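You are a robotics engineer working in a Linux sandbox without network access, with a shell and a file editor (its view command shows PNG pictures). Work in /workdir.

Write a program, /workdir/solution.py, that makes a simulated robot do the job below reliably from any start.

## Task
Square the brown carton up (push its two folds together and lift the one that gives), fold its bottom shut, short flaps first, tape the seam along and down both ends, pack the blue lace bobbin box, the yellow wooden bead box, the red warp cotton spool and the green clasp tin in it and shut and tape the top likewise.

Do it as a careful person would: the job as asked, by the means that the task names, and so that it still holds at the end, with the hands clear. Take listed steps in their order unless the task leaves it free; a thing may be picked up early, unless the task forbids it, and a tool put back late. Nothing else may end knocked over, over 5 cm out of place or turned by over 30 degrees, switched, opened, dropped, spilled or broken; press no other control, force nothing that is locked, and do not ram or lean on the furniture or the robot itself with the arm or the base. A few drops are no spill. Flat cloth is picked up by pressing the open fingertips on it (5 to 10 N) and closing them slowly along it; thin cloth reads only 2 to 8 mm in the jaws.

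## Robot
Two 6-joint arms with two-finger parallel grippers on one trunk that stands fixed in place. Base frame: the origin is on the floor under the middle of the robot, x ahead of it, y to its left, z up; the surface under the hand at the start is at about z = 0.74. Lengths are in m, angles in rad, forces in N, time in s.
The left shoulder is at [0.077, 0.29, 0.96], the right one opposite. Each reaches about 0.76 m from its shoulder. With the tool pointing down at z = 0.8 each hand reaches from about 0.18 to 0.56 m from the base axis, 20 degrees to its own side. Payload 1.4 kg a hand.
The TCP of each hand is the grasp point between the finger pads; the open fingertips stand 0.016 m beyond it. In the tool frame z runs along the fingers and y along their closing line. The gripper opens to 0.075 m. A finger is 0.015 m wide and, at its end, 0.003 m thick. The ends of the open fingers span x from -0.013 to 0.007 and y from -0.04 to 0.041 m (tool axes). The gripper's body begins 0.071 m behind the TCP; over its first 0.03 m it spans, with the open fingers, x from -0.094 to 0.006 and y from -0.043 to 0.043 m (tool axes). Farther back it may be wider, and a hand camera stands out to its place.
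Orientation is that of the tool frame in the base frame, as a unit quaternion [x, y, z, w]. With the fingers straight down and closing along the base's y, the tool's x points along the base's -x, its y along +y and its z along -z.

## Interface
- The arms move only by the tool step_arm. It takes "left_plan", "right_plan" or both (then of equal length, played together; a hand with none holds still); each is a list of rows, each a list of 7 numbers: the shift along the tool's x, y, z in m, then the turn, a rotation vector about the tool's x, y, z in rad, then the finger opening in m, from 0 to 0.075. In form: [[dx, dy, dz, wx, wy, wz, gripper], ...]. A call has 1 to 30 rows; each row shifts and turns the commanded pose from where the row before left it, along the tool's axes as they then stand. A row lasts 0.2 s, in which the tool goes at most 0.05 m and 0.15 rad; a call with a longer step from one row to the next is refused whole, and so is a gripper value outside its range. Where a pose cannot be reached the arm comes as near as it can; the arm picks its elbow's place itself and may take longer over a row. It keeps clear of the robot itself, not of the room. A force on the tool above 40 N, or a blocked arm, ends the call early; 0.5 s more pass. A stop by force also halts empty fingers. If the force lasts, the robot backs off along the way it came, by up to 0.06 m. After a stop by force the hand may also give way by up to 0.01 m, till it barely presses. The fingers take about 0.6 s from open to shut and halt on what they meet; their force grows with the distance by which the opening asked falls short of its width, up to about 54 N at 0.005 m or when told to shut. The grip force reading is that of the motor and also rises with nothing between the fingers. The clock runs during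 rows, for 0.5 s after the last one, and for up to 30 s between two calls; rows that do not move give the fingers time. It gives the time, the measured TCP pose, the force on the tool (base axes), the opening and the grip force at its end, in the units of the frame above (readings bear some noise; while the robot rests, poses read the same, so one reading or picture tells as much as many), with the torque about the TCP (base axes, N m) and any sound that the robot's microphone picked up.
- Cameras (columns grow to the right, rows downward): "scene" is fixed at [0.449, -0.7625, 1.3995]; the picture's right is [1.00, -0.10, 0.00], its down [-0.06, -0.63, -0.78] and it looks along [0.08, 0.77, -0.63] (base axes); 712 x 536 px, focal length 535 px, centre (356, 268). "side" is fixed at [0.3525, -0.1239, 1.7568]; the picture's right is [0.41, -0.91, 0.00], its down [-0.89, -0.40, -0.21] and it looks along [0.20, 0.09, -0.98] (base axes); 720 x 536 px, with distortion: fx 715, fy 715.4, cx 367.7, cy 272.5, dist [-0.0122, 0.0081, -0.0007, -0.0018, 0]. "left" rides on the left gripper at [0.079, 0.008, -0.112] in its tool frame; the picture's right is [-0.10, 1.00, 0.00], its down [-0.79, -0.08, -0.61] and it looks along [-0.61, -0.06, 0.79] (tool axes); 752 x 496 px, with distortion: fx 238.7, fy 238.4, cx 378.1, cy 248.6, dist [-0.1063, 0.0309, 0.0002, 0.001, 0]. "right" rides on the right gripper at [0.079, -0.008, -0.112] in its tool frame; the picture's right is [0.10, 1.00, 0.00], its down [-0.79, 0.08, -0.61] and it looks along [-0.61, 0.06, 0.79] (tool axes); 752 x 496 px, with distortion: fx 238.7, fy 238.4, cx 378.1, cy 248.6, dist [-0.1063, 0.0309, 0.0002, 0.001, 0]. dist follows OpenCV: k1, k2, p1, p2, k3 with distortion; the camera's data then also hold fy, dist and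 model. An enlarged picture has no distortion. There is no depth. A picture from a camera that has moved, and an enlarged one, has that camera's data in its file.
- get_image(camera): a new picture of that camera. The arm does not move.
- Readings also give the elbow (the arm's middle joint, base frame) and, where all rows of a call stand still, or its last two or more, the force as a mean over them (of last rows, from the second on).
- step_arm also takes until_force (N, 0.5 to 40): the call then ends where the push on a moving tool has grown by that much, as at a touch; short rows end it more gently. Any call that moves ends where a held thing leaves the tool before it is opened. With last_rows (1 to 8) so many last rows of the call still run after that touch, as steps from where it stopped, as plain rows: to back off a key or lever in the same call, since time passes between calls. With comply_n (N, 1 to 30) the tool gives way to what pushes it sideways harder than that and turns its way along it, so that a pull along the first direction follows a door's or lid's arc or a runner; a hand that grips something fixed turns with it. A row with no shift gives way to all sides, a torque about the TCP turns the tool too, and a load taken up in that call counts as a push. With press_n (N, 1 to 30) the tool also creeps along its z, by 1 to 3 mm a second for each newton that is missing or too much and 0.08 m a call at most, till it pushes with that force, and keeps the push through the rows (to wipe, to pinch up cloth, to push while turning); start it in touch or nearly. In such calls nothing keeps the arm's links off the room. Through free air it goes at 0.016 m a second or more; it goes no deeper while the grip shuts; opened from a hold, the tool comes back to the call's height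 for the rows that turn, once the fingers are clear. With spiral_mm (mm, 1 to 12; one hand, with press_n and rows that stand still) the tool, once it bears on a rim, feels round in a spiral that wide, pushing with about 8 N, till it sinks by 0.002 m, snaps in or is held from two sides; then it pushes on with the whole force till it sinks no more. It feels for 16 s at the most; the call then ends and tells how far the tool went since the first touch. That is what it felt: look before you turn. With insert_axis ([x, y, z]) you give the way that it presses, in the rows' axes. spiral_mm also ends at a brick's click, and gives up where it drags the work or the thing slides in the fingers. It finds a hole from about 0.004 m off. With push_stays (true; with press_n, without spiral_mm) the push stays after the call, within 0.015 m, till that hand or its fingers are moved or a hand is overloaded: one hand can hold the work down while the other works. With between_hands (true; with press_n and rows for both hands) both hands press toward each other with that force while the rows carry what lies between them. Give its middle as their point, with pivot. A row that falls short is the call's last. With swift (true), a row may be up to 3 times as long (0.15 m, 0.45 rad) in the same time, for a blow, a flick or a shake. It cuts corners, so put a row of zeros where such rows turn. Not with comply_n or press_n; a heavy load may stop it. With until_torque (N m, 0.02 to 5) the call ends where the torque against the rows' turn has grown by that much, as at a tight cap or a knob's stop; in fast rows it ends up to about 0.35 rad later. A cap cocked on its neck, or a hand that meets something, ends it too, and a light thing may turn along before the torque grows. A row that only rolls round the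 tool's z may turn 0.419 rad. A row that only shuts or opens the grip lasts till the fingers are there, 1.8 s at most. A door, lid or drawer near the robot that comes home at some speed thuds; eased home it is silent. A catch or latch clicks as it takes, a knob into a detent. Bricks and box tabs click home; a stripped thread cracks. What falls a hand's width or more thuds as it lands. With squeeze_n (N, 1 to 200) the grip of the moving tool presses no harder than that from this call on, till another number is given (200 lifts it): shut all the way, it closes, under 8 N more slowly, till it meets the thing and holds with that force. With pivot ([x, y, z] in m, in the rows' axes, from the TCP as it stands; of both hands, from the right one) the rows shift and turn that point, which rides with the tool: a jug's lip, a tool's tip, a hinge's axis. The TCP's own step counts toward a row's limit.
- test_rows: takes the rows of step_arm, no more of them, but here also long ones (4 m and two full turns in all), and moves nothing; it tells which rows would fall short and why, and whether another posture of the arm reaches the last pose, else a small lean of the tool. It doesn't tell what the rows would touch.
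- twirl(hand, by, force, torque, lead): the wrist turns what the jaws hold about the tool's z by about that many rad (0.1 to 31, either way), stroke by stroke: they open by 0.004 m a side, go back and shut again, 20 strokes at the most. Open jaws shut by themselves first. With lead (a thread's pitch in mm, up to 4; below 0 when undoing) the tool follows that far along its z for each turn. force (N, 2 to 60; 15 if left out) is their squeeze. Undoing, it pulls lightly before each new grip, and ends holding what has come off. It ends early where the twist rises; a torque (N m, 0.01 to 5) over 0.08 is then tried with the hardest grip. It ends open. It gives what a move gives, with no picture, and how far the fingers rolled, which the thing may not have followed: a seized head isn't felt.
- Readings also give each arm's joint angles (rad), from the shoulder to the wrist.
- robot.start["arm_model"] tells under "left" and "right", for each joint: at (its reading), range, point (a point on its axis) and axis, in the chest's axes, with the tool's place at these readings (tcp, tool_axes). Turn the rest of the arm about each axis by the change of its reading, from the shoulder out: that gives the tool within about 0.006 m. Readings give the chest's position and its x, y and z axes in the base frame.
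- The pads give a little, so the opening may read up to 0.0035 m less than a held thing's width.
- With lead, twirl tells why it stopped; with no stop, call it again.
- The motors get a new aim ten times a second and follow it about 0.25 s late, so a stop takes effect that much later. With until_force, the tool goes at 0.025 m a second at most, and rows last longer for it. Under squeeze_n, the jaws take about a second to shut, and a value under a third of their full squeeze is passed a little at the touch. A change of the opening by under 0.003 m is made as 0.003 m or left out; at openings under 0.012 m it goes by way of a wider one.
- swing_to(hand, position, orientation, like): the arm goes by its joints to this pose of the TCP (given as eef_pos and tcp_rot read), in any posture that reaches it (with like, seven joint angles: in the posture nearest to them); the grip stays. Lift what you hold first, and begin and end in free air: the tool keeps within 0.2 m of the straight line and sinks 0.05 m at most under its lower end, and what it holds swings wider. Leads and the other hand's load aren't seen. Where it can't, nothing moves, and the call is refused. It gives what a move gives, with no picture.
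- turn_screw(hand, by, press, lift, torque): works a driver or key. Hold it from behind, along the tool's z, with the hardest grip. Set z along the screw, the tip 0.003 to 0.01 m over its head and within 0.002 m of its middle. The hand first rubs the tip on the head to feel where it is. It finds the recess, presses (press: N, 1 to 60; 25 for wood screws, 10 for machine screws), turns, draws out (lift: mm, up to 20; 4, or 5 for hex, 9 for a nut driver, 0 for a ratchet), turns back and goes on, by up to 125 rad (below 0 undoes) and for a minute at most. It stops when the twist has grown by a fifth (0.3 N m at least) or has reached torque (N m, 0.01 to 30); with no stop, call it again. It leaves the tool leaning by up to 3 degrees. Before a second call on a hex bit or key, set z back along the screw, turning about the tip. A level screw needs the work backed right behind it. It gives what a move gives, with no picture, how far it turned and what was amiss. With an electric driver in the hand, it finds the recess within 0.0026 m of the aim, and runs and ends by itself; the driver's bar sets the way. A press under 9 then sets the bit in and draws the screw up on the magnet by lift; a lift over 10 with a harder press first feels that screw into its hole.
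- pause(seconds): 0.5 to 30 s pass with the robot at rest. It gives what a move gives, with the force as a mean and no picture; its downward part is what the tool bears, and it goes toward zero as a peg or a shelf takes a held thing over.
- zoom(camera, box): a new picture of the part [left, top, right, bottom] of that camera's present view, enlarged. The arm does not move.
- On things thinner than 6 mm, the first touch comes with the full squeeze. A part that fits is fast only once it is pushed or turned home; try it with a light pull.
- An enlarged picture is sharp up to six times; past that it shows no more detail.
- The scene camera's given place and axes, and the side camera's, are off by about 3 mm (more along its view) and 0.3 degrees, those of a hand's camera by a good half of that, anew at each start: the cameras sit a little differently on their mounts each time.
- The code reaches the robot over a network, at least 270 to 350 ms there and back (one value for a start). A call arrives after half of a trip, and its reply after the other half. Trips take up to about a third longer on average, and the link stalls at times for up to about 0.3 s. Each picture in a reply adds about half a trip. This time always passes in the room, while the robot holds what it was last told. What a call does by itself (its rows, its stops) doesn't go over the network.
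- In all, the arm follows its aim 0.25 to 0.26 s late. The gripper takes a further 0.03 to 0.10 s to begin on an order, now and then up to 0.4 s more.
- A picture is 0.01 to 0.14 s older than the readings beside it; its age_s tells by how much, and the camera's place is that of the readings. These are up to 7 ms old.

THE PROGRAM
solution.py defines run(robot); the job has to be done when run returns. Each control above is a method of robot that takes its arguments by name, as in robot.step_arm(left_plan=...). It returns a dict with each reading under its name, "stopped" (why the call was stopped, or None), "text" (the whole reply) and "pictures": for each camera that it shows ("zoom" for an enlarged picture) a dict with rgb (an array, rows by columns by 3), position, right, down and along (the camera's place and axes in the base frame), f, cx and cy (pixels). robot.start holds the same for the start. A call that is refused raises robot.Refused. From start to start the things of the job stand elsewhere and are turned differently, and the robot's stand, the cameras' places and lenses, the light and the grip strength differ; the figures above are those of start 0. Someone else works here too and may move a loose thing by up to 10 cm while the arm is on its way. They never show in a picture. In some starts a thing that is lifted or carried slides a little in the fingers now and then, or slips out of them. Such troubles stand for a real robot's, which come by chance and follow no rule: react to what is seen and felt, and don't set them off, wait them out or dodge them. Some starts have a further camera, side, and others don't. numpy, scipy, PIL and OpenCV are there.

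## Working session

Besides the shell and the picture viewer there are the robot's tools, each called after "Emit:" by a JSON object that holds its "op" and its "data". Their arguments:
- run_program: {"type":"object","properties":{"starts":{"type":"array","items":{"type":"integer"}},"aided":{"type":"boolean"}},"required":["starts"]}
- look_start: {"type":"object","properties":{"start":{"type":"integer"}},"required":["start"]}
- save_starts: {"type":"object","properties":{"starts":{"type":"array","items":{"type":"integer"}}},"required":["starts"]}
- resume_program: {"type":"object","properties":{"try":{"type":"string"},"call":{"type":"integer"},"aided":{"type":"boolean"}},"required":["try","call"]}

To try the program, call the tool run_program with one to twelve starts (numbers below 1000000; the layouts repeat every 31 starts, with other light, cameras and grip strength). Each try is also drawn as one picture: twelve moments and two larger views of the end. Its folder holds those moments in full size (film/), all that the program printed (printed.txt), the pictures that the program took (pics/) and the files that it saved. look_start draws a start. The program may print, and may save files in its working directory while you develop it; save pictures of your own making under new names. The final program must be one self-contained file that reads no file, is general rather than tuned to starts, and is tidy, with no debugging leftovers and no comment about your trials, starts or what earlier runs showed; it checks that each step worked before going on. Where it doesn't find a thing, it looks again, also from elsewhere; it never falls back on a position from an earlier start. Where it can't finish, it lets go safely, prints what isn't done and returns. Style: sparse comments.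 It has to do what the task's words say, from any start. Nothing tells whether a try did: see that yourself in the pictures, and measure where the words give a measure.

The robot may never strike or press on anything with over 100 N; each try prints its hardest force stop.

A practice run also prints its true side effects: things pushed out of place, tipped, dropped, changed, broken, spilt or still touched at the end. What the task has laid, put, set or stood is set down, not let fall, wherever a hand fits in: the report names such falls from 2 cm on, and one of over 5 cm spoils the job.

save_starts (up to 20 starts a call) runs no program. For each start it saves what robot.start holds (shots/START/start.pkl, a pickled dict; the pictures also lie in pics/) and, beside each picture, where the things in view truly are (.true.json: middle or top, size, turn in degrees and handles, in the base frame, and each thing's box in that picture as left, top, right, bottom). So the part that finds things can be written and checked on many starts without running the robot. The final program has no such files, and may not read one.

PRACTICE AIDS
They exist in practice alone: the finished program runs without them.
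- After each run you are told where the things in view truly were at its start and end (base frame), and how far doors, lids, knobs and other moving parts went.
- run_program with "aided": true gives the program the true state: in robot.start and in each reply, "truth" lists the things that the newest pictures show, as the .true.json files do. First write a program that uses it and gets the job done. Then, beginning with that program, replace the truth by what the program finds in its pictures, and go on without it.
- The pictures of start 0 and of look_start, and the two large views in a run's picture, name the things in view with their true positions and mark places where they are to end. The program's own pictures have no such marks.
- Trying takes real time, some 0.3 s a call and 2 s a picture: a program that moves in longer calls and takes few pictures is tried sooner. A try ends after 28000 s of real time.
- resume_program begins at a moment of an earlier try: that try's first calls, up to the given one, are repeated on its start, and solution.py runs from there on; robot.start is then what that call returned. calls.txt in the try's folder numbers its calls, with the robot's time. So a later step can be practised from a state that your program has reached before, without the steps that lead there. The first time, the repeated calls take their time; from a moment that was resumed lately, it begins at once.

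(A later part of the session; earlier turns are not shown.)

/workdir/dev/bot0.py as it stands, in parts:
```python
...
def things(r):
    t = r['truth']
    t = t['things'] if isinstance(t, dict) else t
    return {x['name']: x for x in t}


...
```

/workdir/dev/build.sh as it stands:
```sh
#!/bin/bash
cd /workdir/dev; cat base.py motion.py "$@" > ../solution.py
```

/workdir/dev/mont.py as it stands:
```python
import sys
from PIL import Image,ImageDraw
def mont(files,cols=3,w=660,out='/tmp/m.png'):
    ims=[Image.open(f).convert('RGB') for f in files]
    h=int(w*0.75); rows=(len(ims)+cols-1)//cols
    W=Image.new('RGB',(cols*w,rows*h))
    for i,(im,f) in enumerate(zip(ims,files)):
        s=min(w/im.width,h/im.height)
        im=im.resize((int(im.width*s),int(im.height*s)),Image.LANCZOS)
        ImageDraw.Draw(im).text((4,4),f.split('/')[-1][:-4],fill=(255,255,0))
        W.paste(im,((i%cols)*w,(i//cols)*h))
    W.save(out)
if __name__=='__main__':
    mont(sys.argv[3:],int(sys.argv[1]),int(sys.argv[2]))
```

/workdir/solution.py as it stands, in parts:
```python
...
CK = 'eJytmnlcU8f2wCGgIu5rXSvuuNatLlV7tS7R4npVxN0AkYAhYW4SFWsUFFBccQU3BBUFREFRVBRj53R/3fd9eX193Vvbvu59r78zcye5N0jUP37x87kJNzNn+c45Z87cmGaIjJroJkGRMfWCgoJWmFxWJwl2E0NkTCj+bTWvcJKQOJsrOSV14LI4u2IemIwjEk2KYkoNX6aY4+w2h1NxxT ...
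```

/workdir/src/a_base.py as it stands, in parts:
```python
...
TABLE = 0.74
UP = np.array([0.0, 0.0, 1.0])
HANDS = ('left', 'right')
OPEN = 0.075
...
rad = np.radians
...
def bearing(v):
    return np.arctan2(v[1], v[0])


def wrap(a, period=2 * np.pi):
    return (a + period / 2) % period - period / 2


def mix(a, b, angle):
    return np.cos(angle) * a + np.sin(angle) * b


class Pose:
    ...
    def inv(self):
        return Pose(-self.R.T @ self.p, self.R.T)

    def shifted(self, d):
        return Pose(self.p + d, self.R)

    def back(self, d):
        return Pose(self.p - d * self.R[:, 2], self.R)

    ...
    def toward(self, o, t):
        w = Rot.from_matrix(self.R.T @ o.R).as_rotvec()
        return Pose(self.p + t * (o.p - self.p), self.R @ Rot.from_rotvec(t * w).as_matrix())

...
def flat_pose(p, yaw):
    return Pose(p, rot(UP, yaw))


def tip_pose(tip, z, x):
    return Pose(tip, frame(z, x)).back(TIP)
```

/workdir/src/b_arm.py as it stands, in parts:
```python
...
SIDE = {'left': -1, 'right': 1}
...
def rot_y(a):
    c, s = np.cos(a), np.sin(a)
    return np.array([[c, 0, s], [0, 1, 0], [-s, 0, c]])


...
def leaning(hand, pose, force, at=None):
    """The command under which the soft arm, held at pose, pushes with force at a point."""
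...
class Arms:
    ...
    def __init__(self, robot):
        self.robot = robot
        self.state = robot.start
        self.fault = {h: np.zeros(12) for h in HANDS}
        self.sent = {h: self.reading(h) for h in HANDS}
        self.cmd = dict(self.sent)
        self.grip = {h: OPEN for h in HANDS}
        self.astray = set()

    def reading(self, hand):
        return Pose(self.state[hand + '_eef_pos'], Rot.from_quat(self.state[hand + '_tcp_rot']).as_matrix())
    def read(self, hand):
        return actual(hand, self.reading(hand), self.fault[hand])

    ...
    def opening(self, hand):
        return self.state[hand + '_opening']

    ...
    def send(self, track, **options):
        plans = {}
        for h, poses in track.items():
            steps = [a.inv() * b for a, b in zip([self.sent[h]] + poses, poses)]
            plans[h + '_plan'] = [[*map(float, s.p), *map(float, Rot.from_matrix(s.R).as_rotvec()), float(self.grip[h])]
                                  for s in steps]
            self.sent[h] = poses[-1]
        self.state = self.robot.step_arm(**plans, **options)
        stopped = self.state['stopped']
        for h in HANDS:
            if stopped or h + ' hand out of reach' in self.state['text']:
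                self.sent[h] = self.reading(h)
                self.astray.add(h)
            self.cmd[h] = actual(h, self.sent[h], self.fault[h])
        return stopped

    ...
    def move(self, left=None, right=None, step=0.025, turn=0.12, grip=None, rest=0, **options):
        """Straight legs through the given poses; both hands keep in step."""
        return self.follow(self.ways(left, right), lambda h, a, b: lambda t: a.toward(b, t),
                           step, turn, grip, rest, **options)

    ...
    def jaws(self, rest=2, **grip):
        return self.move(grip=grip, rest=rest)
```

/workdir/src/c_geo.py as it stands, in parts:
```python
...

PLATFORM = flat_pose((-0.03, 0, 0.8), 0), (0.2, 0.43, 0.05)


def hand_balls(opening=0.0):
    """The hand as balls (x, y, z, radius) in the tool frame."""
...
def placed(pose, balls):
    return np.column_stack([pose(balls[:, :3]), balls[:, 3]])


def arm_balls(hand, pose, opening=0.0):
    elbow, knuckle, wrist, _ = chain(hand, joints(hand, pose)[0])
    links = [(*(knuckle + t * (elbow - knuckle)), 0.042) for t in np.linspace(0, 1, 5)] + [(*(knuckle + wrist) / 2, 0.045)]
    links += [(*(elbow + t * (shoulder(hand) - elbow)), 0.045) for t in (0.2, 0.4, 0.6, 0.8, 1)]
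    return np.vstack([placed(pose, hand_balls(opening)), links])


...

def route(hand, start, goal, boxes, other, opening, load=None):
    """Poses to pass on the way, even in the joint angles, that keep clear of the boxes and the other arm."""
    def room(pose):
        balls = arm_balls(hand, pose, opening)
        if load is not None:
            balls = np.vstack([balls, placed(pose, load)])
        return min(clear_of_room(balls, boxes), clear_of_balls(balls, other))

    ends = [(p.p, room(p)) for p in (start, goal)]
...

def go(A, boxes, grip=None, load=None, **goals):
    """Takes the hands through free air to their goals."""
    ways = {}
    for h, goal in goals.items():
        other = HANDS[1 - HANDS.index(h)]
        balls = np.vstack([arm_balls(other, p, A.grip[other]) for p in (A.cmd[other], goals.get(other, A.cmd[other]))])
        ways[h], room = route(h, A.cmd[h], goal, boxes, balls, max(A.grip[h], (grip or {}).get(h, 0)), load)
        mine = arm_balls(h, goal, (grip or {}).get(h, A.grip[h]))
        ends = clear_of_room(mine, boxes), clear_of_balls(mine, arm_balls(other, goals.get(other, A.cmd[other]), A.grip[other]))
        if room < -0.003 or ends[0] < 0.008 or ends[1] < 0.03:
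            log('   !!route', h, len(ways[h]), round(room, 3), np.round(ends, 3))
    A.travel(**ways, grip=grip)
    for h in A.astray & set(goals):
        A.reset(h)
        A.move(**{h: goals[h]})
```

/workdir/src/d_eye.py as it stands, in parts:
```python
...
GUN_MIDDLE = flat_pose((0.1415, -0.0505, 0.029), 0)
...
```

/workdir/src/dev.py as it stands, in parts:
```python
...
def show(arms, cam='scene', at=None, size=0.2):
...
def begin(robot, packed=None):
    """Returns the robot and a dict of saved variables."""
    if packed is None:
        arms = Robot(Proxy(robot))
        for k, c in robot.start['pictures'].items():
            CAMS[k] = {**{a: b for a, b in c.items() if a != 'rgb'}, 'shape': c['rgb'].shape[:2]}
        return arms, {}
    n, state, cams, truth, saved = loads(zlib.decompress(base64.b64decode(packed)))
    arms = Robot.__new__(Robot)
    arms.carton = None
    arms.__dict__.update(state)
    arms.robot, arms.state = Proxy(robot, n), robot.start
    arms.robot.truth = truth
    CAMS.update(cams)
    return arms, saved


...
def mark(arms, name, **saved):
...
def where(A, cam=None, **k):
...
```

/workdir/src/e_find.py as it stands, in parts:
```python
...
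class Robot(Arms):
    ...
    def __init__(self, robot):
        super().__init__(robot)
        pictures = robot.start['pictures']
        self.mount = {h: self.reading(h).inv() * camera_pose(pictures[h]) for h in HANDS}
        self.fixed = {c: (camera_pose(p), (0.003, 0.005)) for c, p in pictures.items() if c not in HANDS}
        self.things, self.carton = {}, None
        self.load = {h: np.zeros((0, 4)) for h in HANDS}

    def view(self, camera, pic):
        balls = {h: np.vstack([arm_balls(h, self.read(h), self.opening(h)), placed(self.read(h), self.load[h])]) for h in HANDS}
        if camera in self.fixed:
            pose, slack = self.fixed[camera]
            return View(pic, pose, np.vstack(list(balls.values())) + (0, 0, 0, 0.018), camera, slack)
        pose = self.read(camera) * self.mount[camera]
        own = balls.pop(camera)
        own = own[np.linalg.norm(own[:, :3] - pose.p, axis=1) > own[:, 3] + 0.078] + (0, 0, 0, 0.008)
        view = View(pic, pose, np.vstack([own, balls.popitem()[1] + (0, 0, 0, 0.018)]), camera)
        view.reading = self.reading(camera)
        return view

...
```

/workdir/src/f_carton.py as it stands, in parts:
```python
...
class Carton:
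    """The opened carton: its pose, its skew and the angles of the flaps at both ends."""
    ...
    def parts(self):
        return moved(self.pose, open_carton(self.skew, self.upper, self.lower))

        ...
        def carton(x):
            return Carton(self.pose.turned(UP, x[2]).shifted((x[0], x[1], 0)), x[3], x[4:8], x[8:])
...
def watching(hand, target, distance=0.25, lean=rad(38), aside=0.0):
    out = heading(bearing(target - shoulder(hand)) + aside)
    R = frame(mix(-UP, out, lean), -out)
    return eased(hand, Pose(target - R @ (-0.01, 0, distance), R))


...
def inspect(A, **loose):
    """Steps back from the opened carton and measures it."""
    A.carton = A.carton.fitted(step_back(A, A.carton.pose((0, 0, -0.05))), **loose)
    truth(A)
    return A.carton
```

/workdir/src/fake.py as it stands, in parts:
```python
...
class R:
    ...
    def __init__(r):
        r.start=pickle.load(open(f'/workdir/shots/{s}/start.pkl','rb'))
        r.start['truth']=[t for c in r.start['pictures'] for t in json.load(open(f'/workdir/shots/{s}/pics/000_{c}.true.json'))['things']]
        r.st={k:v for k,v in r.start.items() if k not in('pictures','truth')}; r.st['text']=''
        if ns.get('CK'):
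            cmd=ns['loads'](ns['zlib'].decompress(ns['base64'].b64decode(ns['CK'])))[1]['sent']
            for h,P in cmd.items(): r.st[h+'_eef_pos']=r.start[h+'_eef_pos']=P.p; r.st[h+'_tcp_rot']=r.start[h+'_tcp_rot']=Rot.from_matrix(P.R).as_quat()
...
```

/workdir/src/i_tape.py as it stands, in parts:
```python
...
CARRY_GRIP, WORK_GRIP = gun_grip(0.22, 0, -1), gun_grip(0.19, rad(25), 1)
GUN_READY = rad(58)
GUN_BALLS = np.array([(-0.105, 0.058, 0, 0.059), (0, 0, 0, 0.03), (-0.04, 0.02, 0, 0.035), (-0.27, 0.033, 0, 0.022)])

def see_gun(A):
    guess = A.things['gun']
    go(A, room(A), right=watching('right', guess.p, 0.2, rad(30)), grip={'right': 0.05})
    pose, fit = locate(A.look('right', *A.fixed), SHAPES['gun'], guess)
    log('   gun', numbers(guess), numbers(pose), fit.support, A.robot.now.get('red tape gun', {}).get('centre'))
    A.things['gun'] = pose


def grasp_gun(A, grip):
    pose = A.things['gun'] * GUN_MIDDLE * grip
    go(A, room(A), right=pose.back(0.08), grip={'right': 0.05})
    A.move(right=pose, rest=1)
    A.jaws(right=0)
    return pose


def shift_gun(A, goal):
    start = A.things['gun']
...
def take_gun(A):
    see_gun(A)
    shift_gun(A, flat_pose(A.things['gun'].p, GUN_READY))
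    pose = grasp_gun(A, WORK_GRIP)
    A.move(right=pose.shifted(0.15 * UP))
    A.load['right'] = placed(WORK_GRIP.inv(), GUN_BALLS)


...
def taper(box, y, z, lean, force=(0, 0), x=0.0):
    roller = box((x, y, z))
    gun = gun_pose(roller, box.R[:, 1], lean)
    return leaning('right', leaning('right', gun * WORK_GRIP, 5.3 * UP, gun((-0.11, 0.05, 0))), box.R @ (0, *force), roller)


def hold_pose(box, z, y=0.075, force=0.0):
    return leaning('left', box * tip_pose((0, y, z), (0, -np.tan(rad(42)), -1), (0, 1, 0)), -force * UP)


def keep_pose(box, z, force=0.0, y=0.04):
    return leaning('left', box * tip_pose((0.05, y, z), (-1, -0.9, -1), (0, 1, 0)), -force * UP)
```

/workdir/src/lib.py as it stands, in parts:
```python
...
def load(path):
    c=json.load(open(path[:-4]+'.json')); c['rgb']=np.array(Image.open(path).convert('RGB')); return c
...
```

```bash
cd /workdir/src; python3 - <<'EOF'
s=open('b_arm.py').read()
s=s.replace("        self.astray = set()\n","        self.astray = set()\n        self.heard = ''\n")
s=s.replace("        stopped = self.state['stopped']\n","        stopped = self.state['stopped']\n        self.heard += self.state.get('heard') or ''\n")
open('b_arm.py','w').write(s)
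s=open('dev.py').read()
s=s.replace("    arms.carton = None\n","    arms.carton = None; arms.heard = ''\n")
open('dev.py','w').write(s)
s=open('fake.py').read()
s=s.replace("r.st['text']=''","r.st['text']=''; r.st['heard']='rip snap'")
open('fake.py','w').write(s)
s=open('i_tape.py').read()
s=s.replace('''    see_gun(A)
    shift_gun(A, flat_pose(A.things['gun'].p, GUN_READY))
    pose = grasp_gun(A, WORK_GRIP)
    A.move(right=pose.shifted(0.15 * UP))
    A.load['right'] = placed(WORK_GRIP.inv(), GUN_BALLS)
''','''    see_gun(A)
    if abs(wrap(A.things['gun'].yaw - GUN_READY)) > rad(10):
        shift_gun(A, flat_pose(A.things['gun'].p, GUN_READY))
    pose = grasp_gun(A, WORK_GRIP)
    A.move(right=pose.shifted(0.15 * UP))
    A.load['right'] = placed(WORK_GRIP.inv(), GUN_BALLS)


def lay_gun(A):
    pose = A.things['gun'] * GUN_MIDDLE * WORK_GRIP
    go(A, room(A, 'gun'), right=pose.shifted(0.12 * UP))
    A.move(right=pose.shifted(0.03 * UP))
    A.move(right=pose, step=0.01, rest=1)
    A.jaws(right=0.05)
    A.load['right'] = np.zeros((0, 4))
    A.move(right=pose.back(0.08))
''')
s+='''

def tape(A):
    """The left hand holds the flaps down; the gun goes up one end, along the seam and down the other end."""
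    box = A.carton.pose
    at = lambda *a, **k: taper(box, *a, **k)
    take_gun(A)
    go(A, room(A), left=hold_pose(box, 0.08), grip={'left': 0.06})
    A.move(left=hold_pose(box, 0.045), step=0.012)
    A.move(left=[hold_pose(box, z, force=f) for z, f in ((0.035, 3), (0.02, 7), (0.006, 14))], step=0.008)
    A.carton.upper[:2] = np.pi / 2
    go(A, room(A, 'gun'), right=at(-0.17, -0.04, 0, x=-0.03))
    A.move(right=[at(-0.135, -0.066, 0), at(-0.115, -0.066, 0), at(-0.115, -0.066, 0, (4, 0))], step=0.008, rest=1)
    where(A)
    A.move(right=[at(-0.115, -0.01, 0, (4, 1))]
           + [at(-0.103 - 0.012 * np.cos(a), 0.003 + 0.011 * np.sin(a), 5, (4 - 3 * np.sin(a), -7 * np.sin(a))) for a in rad([0, 30, 60, 90])]
           + [at(-0.02, 0.013, 10, (0.5, -8))], step=0.008)
    where(A)
    A.move(left=[hold_pose(box, 0.006, force=3), hold_pose(box, 0.03, 0.08)], step=0.012)
    A.move(left=keep_pose(box, 0.03), grip={'left': 0})
    A.move(left=[keep_pose(box, 0.005), keep_pose(box, 0.003, 12)], step=0.008)
    A.move(right=[at(0.04, 0.013, 15, (0.5, -7)), at(0.09, 0.013, 20, (0.5, -6)), at(0.108, 0.013, 25, (0, -2)), at(0.13, 0.008, 35),
                  at(0.13, -0.015, 58)], step=0.009)
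    where(A)
    A.move(right=[at(0.113, -0.015, 58), at(0.113, -0.015, 58, (-3, 0)), at(0.113, -0.06, 58, (-3, -0.5))], step=0.008)
    where(A)
    for lean in 42, 36, 31, 26:
        A.move(right=at(0.113, -0.06, lean, (-3, 0)), step=0.008)
        where(A)
        if 'snap' in A.state['text']:
            break
    A.move([keep_pose(box, 0.003, 6), keep_pose(box, 0.005), keep_pose(box, 0.05)], [at(0.14, -0.055, 40), at(0.15, 0, 30), at(0.13, 0.06, 20)], step=0.015)
    go(A, room(A, 'gun'), left=watching('left', box((0, 0.1, -0.05)), 0.28, rad(48), rad(-20)), grip={'left': OPEN})
    lay_gun(A)
'''
open('i_tape.py','w').write(s)
s=open('c_geo.py').read()
s=s.replace("def go(A, boxes, grip=None, load=None, **goals):","def go(A, boxes, grip=None, **goals):")
s=s.replace("(grip or {}).get(h, 0)), load)","(grip or {}).get(h, 0)), A.load[h])")
s=s.replace("""        balls = np.vstack([arm_balls(other, p, A.grip[other]) for p in (A.cmd[other], goals.get(other, A.cmd[other]))])
""","""        balls = np.vstack([arm_balls(other, p, A.grip[other], A.load[other]) for p in (A.cmd[other], goals.get(other, A.cmd[other]))])
""")
s=s.replace("def arm_balls(hand, pose, opening=0.0):","def arm_balls(hand, pose, opening=0.0, load=NOTHING):")
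s=s.replace("    return np.vstack([placed(pose, hand_balls(opening)), links])","    return np.vstack([placed(pose, hand_balls(opening)), placed(pose, load), links])")
s=s.replace("PLATFORM = flat_pose((-0.03, 0, 0.8), 0), (0.2, 0.43, 0.05)\n","PLATFORM = flat_pose((-0.03, 0, 0.8), 0), (0.2, 0.43, 0.05)\nNOTHING = np.zeros((0, 4))\n")
s=s.replace("""        balls = arm_balls(hand, pose, opening)
        if load is not None:
            balls = np.vstack([balls, placed(pose, load)])
""","""        balls = arm_balls(hand, pose, opening, load)
""").replace("other, opening, load=None):","other, opening, load):")
open('c_geo.py','w').write(s)
s=open('e_find.py').read()
s=s.replace("{h: np.zeros((0, 4)) for h in HANDS}","{h: NOTHING for h in HANDS}")
s=s.replace("np.vstack([arm_balls(h, self.read(h), self.opening(h)), placed(self.read(h), self.load[h])])","arm_balls(h, self.read(h), self.opening(h), self.load[h])")
open('e_find.py','w').write(s)
s=open('i_tape.py').read()
s=s.replace("np.zeros((0, 4))","NOTHING")
open('i_tape.py','w').write(s)
EOF
cat > j_turn.py <<'EOF'


# ---------------------------------------------------------------- turning the carton

def roll(A, place, angle):
    """Takes the carton by its end walls, rolls it about the seam's direction and sets it down with its middle over the place."""
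    start = A.carton.pose
    corners = start.inv()(np.vstack(A.carton.parts()[0][0]))
    level = flat_pose(start((0, 0, -0.05)), bearing(start.R[:, 1]) - np.pi / 2)
    inside = level.inv() * start
    spot = 0.012 * rot_y(-angle / 2)[:, 2]

    def middle(t, lift=0.0):
        between = level.toward(place, t)
        pose = Pose(between.p, between.R @ rot_y(t * angle))
        return pose.shifted((TABLE + lift - (pose * inside)(corners)[:, 2].min()) * UP)

    def clamp(hand, t, lift=0.0, gap=0.0, force=0.0):
        pose, axes = middle(t, lift), level.toward(place, t).R
        inward = SIDE[hand] * axes[:, 1]
        tip = pose(spot) - (0.1035 + gap) * inward
        if hand == 'left':
            grip = tip_pose(tip, mix(axes @ rot_y(np.pi / 2 + (t - 0.5) * angle)[:, 0], inward, rad(54)), -inward).shifted(-0.005 * inward)
        else:
            grip = tip_pose(tip, mix(axes @ rot_y(rad(40))[:, 0], inward, rad(33)), UP)
        return leaning(hand, grip, force * inward, tip)

    both = lambda *rows: [[clamp(h, *row) for row in rows] for h in HANDS]
    go(A, room(A), **{h: clamp(h, 0, gap=0.035) for h in HANDS}, grip={'left': 0.07, 'right': 0})
    A.move(*both((0, 0, 0.004), (0, 0, 0, 3), (0, 0, 0, 9)), step=0.01)
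    show(A, at=start.p, size=0.25)
    A.move(*both(*[(t, 0.01, 0, 9) for t in np.linspace(0, 0.5, 6)]), step=0.012, turn=0.06)
    show(A, at=start.p, size=0.25)
    A.move(*both(*[(t, 0.01, 0, 9) for t in np.linspace(0.6, 1, 5)]), step=0.012, turn=0.06)
    show(A, at=start.p, size=0.25)
    A.move(*both((1, -0.001, 0, 9), (1, -0.001, 0, 3), (1, 0, 0.004), (1, 0, 0.035)), step=0.008)
    show(A, at=start.p, size=0.25)
    A.carton.pose = middle(1) * inside


def turn_over(A, place):
    roll(A, A.carton.pose.toward(place, 0.5), np.pi / 2)
    inspect(A)
    mark(A, 'side')
    roll(A, place, np.pi / 2)
    old = A.carton
    A.carton = Carton(old.pose * Pose((0, 0, -0.1), rot_y(np.pi)), -old.skew, old.lower[[1, 0, 2, 3]], old.upper[[1, 0, 2, 3]])
EOF
cat > x_t.py <<'EOF'
PACKING = flat_pose((0.45, -0.18, 0.843), rad(32))
def run(robot):
    A, S = begin(robot, CK)
    tape(A)
    inspect(A)
    mark(A, 'taped')
    turn_over(A, PACKING)
    inspect(A)
    mark(A, 'upright')
EOF
./build.sh -r 049_start24 long dev.py x_t.py && python3 fake.py 24
```

```text
049_start24 == MARK long call 97
   !!route left 2 -0.038 [0.065 0.136]
== MARK taped call 141
== MARK side call 156
   !!route right 2 0.003 [-0.002  0.223]
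== MARK upright call 171
#171 t151 r [303 -249 982] e[0 0 -0|0 -0 -0] F[0 -1 -0] o75.0 ['']
```

```bash
cd /workdir; ls; ls src; wc -l src/*.py; cat src/build.sh; cat last.sh logs.sh
```

```text
__pycache__
dev
last.sh
logs.sh
pics
runs
shots
solution.py
src
st.py
start0
a_base.py
b_arm.py
build.sh
c_geo.py
d_eye.py
dev.py
e_find.py
f_carton.py
fake.py
g_square.py
h_fold.py
i_tape.py
j_turn.py
lib.py
old
x_t.py
x_t2.py
  100 src/a_base.py
  198 src/b_arm.py
   99 src/c_geo.py
  281 src/d_eye.py
  167 src/dev.py
  178 src/e_find.py
   62 src/f_carton.py
   37 src/fake.py
  115 src/g_square.py
   58 src/h_fold.py
  110 src/i_tape.py
   47 src/j_turn.py
   63 src/lib.py
    9 src/x_t.py
   38 src/x_t2.py
 1562 total
#!/bin/bash
# build.sh [-r RUN NAME] files...
cd /workdir/src
CK="CK = None"
if [ "$1" = "-r" ]; then d=$(ls -d /workdir/runs/$2* | head -1); CK="CK = '$(cat $d/ck_$3.txt)'"; echo $(basename $d) $(grep "MARK $3 " $d/log.txt); shift 3; fi
{ cat [a-w]_*.py; for f in "$@"; do cat $f; done; echo; echo "$CK"; } > ../solution.py
python3 -m py_compile ../solution.py
#!/bin/bash
# last.sh cols width [first picture index] : log + montage of the newest run
d=$(ls -d /workdir/runs/* | tail -1); echo $d; cat $d/log.txt | cut -c1-260 | tail -${4:-60}
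python3 /workdir/dev/mont.py ${1:-3} ${2:-500} $(ls $d/pics/*.png | grep -v /000_ | tail -${3:-12})
#!/bin/bash
# logs.sh pattern : matching log lines of all starts of the newest run
n=$(ls /workdir/runs | tail -1 | cut -d_ -f1); date
for d in /workdir/runs/${n}_*; do echo "--- $(basename $d)"; grep -- "$1" $d/log.txt | cut -c1-${2:-200}; tail -4 $d/printed.txt | cut -c1-200; done
```

```bash
cd /workdir/src; cat a_base.py b_arm.py c_geo.py
```

```text
import numpy as np
import cv2
from scipy import ndimage
from scipy.linalg import block_diag
from scipy.spatial import ConvexHull
from scipy.spatial.transform import Rotation as Rot

TABLE = 0.74
UP = np.array([0.0, 0.0, 1.0])
HANDS = ('left', 'right')
OPEN = 0.075
TIP = 0.016
rad = np.radians


class Trouble(Exception):
    pass


def vec(*a):
    return np.array(a, float)


def unit(v):
    v = np.asarray(v, float)
    return v / np.linalg.norm(v)


def rot(axis, angle):
    return Rot.from_rotvec(unit(axis) * angle).as_matrix()


def frame(z, x):
    """Tool axes with the fingers along z and the camera side as near to x as can be."""
    z = unit(z)
    x = unit(np.asarray(x, float) - z * (z @ x))
    return np.column_stack([x, np.cross(z, x), z])


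def heading(a):
    return vec(np.cos(a), np.sin(a), 0)


def bearing(v):
    return np.arctan2(v[1], v[0])


def wrap(a, period=2 * np.pi):
    return (a + period / 2) % period - period / 2


def mix(a, b, angle):
    return np.cos(angle) * a + np.sin(angle) * b


class Pose:
    def __init__(self, p, R):
        self.p = np.array(p, float)
        self.R = np.array(R, float)

    def __mul__(self, o):
        return Pose(self.p + self.R @ o.p, self.R @ o.R)

    def __call__(self, x):
        return np.asarray(x, float) @ self.R.T + self.p

    def inv(self):
        return Pose(-self.R.T @ self.p, self.R.T)

    def shifted(self, d):
        return Pose(self.p + d, self.R)

    def back(self, d):
        return Pose(self.p - d * self.R[:, 2], self.R)

    def turned(self, axis, angle, about=None):
        r = rot(axis, angle)
        c = self.p if about is None else np.asarray(about, float)
        return Pose(c + r @ (self.p - c), r @ self.R)

    def toward(self, o, t):
        w = Rot.from_matrix(self.R.T @ o.R).as_rotvec()
        return Pose(self.p + t * (o.p - self.p), self.R @ Rot.from_rotvec(t * w).as_matrix())

    def gap(self, o):
        return np.linalg.norm(o.p - self.p), Rot.from_matrix(self.R.T @ o.R).magnitude()

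    @property
    def yaw(self):
        return bearing(self.R[:, 0])


def flat_pose(p, yaw):
    return Pose(p, rot(UP, yaw))


def tip_pose(tip, z, x):
    return Pose(tip, frame(z, x)).back(TIP)


# ---------------------------------------------------------------- arms

SIDE = {'left': -1, 'right': 1}
UPPER, FORE, CRANK = 0.264, np.hypot(0.245, 0.06), np.arctan2(0.06, 0.245)
LINK, REACH, OFFSET = 0.074, 0.1663, 0.044
LOW = vec(-2.583, -1.536, 0.035, -1.536, 0.035, -2.059)
HIGH = vec(3.019, 2.059, 3.054, 1.536, 3.107, 2.059)
STIFFNESS = vec(320, 320, 320, 18, 12, 10)
LEVEL = np.array([[0, 0, 1], [0, 1, 0], [-1, 0, 0.0]])


def shoulder(hand):
    return vec(0.06, -0.3 * SIDE[hand], 0.96)


def rot_y(a):
    c, s = np.cos(a), np.sin(a)
    return np.array([[c, 0, s], [0, 1, 0], [-s, 0, c]])


def rot_z(a):
    c, s = np.cos(a), np.sin(a)
    return np.array([[c, -s, 0], [s, c, 0], [0, 0, 1]])


def joints(hand, pose):
    """Joint angles for a tool pose, and how far they are from the nearest limit."""
    s = SIDE[hand]
    w = pose((-OFFSET, 0, -REACH)) - shoulder(hand)
    azimuth = bearing(w)
    local = rot_z(-azimuth) @ pose.R
    z = local[:, 2]
    yaw = np.arcsin(np.clip(z[1], -1, 1))
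    pitch = wrap(np.arctan2(-z[2], z[0]) - 1) + 1
    roll = bearing(((rot_y(pitch) @ rot_z(yaw) @ LEVEL).T @ local)[:, 0])
    a, b = np.hypot(w[0], w[1]) - 0.02 - LINK * np.cos(pitch), w[2] + LINK * np.sin(pitch)
    d = np.hypot(a, b)
    bend = np.arccos(np.clip((d * d - UPPER ** 2 - FORE ** 2) / (2 * UPPER * FORE), -1, 0.98))
    lean = np.arctan2(a, b) - np.arctan2(FORE * np.sin(bend), UPPER + FORE * np.cos(bend))
    q = vec(s * azimuth, lean, bend + CRANK, pitch - lean - bend - CRANK + np.pi / 2, np.pi / 2 - s * yaw, s * roll)
    return q, min((q - LOW).min(), (HIGH - q).min(), 8 * (UPPER + FORE - 0.008 - d))


def chain(hand, q):
    """Elbow, pitch joint, wrist and tool pose for joint angles."""
    s = SIDE[hand]
    pitch = q[1] + q[2] + q[3] - np.pi / 2
    out = heading(s * q[0])
    elbow = shoulder(hand) + 0.02 * out + UPPER * mix(UP, out, q[1])
    knuckle = elbow + FORE * mix(UP, out, q[1] + q[2] - CRANK)
    wrist = knuckle + LINK * mix(out, -UP, pitch)
    R = rot_z(s * q[0]) @ rot_y(pitch) @ rot_z(s * (np.pi / 2 - q[4])) @ LEVEL @ rot_z(s * q[5])
    return elbow, knuckle, wrist, Pose(wrist + R @ (OFFSET, 0, REACH), R)


def tool(hand, q):
    return chain(hand, q)[3]


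def margin(hand, poses):
    return min(joints(hand, p)[1] for p in poses)


def eased(hand, pose, room=rad(8)):
    """The pose, pitched about the fingertips as little as it takes to lie well within reach."""
    across = np.cross(UP, pose.p - shoulder(hand))
    options = [pose.turned(across, rad(a), pose((0, 0, TIP))) for a in sorted(range(-60, 61, 2), key=abs)]
    return max(options, key=lambda p: min(joints(hand, p)[1], room))


def within_reach(hand, pose):
    return pose if joints(hand, pose)[1] > rad(1) else eased(hand, pose, rad(2))


def leaning(hand, pose, force, at=None):
    """The command under which the soft arm, held at pose, pushes with force at a point."""
    q = joints(hand, pose)[0]
    local = pose.inv()(pose((0, 0, TIP)) if at is None else at)
    here = tool(hand, q)(local)
    torque = vec(*[(tool(hand, q + 1e-4 * e)(local) - here) @ force / 1e-4 for e in np.eye(6)])
    return tool(hand, q + torque / STIFFNESS)


def actual(hand, pose, fault):
    """Where a hand truly is, given its reading and its faults: joint zeros, shoulder shift and tool shift."""
    true = tool(hand, joints(hand, pose)[0] + fault[:6])
    return Pose(true(fault[9:]) + fault[6:9], true.R)


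def nominal(hand, pose, fault):
    q = joints(hand, Pose(pose(-fault[9:]) - fault[6:9], pose.R))[0] - fault[:6]
    return tool(hand, np.clip(q, np.maximum(LOW + 0.025, vec(-9, -9, CRANK + 0.2, -9, -9, -9)), HIGH - 0.025))


class Arms:
    """Moves the hands by true poses."""

    def __init__(self, robot):
        self.robot = robot
        self.state = robot.start
        self.fault = {h: np.zeros(12) for h in HANDS}
        self.sent = {h: self.reading(h) for h in HANDS}
        self.cmd = dict(self.sent)
        self.grip = {h: OPEN for h in HANDS}
        self.astray = set()
        self.heard = ''

    def reading(self, hand):
        return Pose(self.state[hand + '_eef_pos'], Rot.from_quat(self.state[hand + '_tcp_rot']).as_matrix())

    def read(self, hand):
        return actual(hand, self.reading(hand), self.fault[hand])

    def force(self, hand):
        return np.array(self.state[hand + '_ft_force'])

    def opening(self, hand):
        return self.state[hand + '_opening']

    def correct(self, hand, fault):
        self.fault[hand] = fault
        self.cmd[hand] = actual(hand, self.sent[hand], fault)

    def send(self, track, **options):
        plans = {}
        for h, poses in track.items():
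            steps = [a.inv() * b for a, b in zip([self.sent[h]] + poses, poses)]
            plans[h + '_plan'] = [[*map(float, s.p), *map(float, Rot.from_matrix(s.R).as_rotvec()), float(self.grip[h])]
                                  for s in steps]
            self.sent[h] = poses[-1]
        self.state = self.robot.step_arm(**plans, **options)
        stopped = self.state['stopped']
        self.heard += self.state.get('heard') or ''
        for h in HANDS:
            if stopped or h + ' hand out of reach' in self.state['text']:
                self.sent[h] = self.reading(h)
                self.astray.add(h)
            self.cmd[h] = actual(h, self.sent[h], self.fault[h])
        return stopped

    def follow(self, ways, between, step, turn, grip, rest, **options):
        self.grip.update(grip or {})
        for h in grip or {}:
            ways.setdefault(h, [self.cmd[h]])
        track, last = {h: [self.sent[h]] for h in ways}, dict(self.cmd)
        for k in range(max(map(len, ways.values()))):
            goals = {h: within_reach(h, w[min(k, len(w) - 1)]) for h, w in ways.items()}
            legs = {h: between(h, last[h], goals[h]) for h in ways}
            n = 1
            while True:
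                rows = {h: track[h][-1:] + [nominal(h, leg(i / n), self.fault[h]) for i in range(1, n + 1)] for h, leg in legs.items()}
                worst = max(max(d / step, a / turn) for r in rows.values() for d, a in map(Pose.gap, r, r[1:]))
                if worst <= 1.0001:
                    break
                if n > 150:
                    raise Trouble('no smooth way for an arm')
                n = max(n + 1, int(n * worst))
            last = goals
            for h in ways:
                track[h] += rows[h][1:]
        track = {h: t[1:] + t[-1:] * rest for h, t in track.items()}
        for i in range(0, max(map(len, track.values())), 30):
            stopped = self.send({h: t[i:i + 30] for h, t in track.items()}, **options)
            if stopped:
                return stopped
        return None

    @staticmethod
    def ways(left, right):
        return {h: [w] if isinstance(w, Pose) else list(w) for h, w in zip(HANDS, (left, right)) if w is not None}

    def move(self, left=None, right=None, step=0.025, turn=0.12, grip=None, rest=0, **options):
        """Straight legs through the given poses; both hands keep in step."""
        return self.follow(self.ways(left, right), lambda h, a, b: lambda t: a.toward(b, t),
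                           step, turn, grip, rest, **options)

    def travel(self, left=None, right=None, step=0.048, turn=0.145, grip=None, rest=0, **options):
        """Like move, with each leg even in the joint angles."""
        def between(h, a, b):
            qa, qb = joints(h, a)[0], joints(h, b)[0]
            return lambda t: a if t == 0 else b if t == 1 else tool(h, qa + t * (qb - qa))
        return self.follow(self.ways(left, right), between, step, turn, grip, rest, **options)

    def reset(self, hand):
        """In free air: makes the robot's commanded pose a known one again."""
        pose = self.reading(hand)
        self.state = self.robot.swing_to(hand=hand, position=pose.p.tolist(),
                                         orientation=Rot.from_matrix(pose.R).as_quat().tolist(),
                                         like=list(self.state[hand + '_joint angles']))
        self.sent[hand] = pose
        self.correct(hand, self.fault[hand])
        self.astray.discard(hand)

    def pause(self, seconds):
        self.state = self.robot.pause(seconds=seconds)

    def jaws(self, rest=2, **grip):
        return self.move(grip=grip, rest=rest)


# ---------------------------------------------------------------- room for the hands

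PLATFORM = flat_pose((-0.03, 0, 0.8), 0), (0.2, 0.43, 0.05)
NOTHING = np.zeros((0, 4))


def hand_balls(opening=0.0):
    """The hand as balls (x, y, z, radius) in the tool frame."""
    balls = []
    for s in (-1, 1):
        y = s * opening / 2
        balls += [(x, y + s * r, z, r) for z, r, xs in ((0.013, 0.002, (0.005, -0.011)), (-0.005, 0.004, (0.003, -0.013)),
                                                        (-0.025, 0.006, (0.001, -0.022)), (-0.045, 0.007, (0, -0.02, -0.04)),
                                                        (-0.063, 0.008, (-0.001, -0.035, -0.07))) for x in xs]
        balls += [(x, s * 0.031, -0.085, 0.013) for x in (-0.006, -0.044, -0.082)]
    balls += [(x, 0, -0.085, 0.013) for x in (-0.006, -0.082)]
    balls += [(-0.044, 0, z, 0.033) for z in (-0.115, -0.14)] + [(-0.044, 0, -0.17, 0.045)]
    balls += [(0.079, 0, -0.112, 0.02), (0.05, 0, -0.12, 0.008), (0.025, 0, -0.127, 0.008), (0, 0, -0.133, 0.008)]
    return np.array(balls)


def placed(pose, balls):
    return np.column_stack([pose(balls[:, :3]), balls[:, 3]])


def arm_balls(hand, pose, opening=0.0, load=NOTHING):
    elbow, knuckle, wrist, _ = chain(hand, joints(hand, pose)[0])
    links = [(*(knuckle + t * (elbow - knuckle)), 0.042) for t in np.linspace(0, 1, 5)] + [(*(knuckle + wrist) / 2, 0.045)]
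    links += [(*(elbow + t * (shoulder(hand) - elbow)), 0.045) for t in (0.2, 0.4, 0.6, 0.8, 1)]
    return np.vstack([placed(pose, hand_balls(opening)), placed(pose, load), links])


def clear_of_box(balls, pose, half):
    d = np.abs(pose.inv()(balls[:, :3])) - half
    return (np.linalg.norm(np.maximum(d, 0), axis=1) + np.minimum(d.max(axis=1), 0) - balls[:, 3]).min()


def clear_of_balls(a, b):
    return (np.linalg.norm(a[:, None, :3] - b[None, :, :3], axis=2) - a[:, None, 3] - b[None, :, 3]).min()


def clear_of_room(balls, boxes):
    return min([(balls[:, 2] - balls[:, 3]).min() - TABLE] + [clear_of_box(balls, *b) for b in boxes])


def route(hand, start, goal, boxes, other, opening, load):
    """Poses to pass on the way, even in the joint angles, that keep clear of the boxes and the other arm."""
    def room(pose):
        balls = arm_balls(hand, pose, opening, load)
        return min(clear_of_room(balls, boxes), clear_of_balls(balls, other))

    ends = [(p.p, room(p)) for p in (start, goal)]

    def worst(way):
        q = [joints(hand, p)[0] for p in [start] + way]
        found = 1.0
        for a, b in zip(q, q[1:]):
            for t in np.linspace(0, 1, 3 + int(np.abs(b - a).max() / 0.12))[1:]:
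                pose = tool(hand, a + t * (b - a))
                need = min([0.035] + [c + 0.25 * np.linalg.norm(pose.p - p) - 0.004 for p, c in ends])
                found = min(found, room(pose) - need)
        return found

    def lifted(pose, up, home):
        return eased(hand, pose.shifted(up * UP + home * unit((shoulder(hand) - pose.p) * (1, 1, 0))))

    options = [[goal]]
    for up, home in (0.05, 0), (0.1, 0), (0.15, 0.03), (0.2, 0.06), (0.1, 0.1), (0.25, 0.1):
        top = max(start.p[2], goal.p[2]) + up - 0.05
        a, b = [lifted(p, max(top - p.p[2], up / 2), home) for p in (start, goal)]
        middle = lifted(tool(hand, (joints(hand, start)[0] + joints(hand, goal)[0]) / 2), up, home)
        options += [w for w in ([middle, goal], [a, goal], [b, goal], [a, b, goal], [a, middle, b, goal]) if margin(hand, w[:-1]) > 0]
    best, most = None, -1.0
    for way in options:
        found = worst(way)
        if found > most:
            best, most = way, found
        if most >= 0:
            break
    return best, most


def go(A, boxes, grip=None, **goals):
    """Takes the hands through free air to their goals."""
    ways = {}
    for h, goal in goals.items():
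        other = HANDS[1 - HANDS.index(h)]
        balls = np.vstack([arm_balls(other, p, A.grip[other], A.load[other]) for p in (A.cmd[other], goals.get(other, A.cmd[other]))])
        ways[h], room = route(h, A.cmd[h], goal, boxes, balls, max(A.grip[h], (grip or {}).get(h, 0)), A.load[h])
        mine = arm_balls(h, goal, (grip or {}).get(h, A.grip[h]))
        ends = clear_of_room(mine, boxes), clear_of_balls(mine, arm_balls(other, goals.get(other, A.cmd[other]), A.grip[other]))
        if room < -0.003 or ends[0] < 0.008 or ends[1] < 0.03:
            log('   !!route', h, len(ways[h]), round(room, 3), np.round(ends, 3))
    A.travel(**ways, grip=grip)
    for h in A.astray & set(goals):
        A.reset(h)
        A.move(**{h: goals[h]})
```

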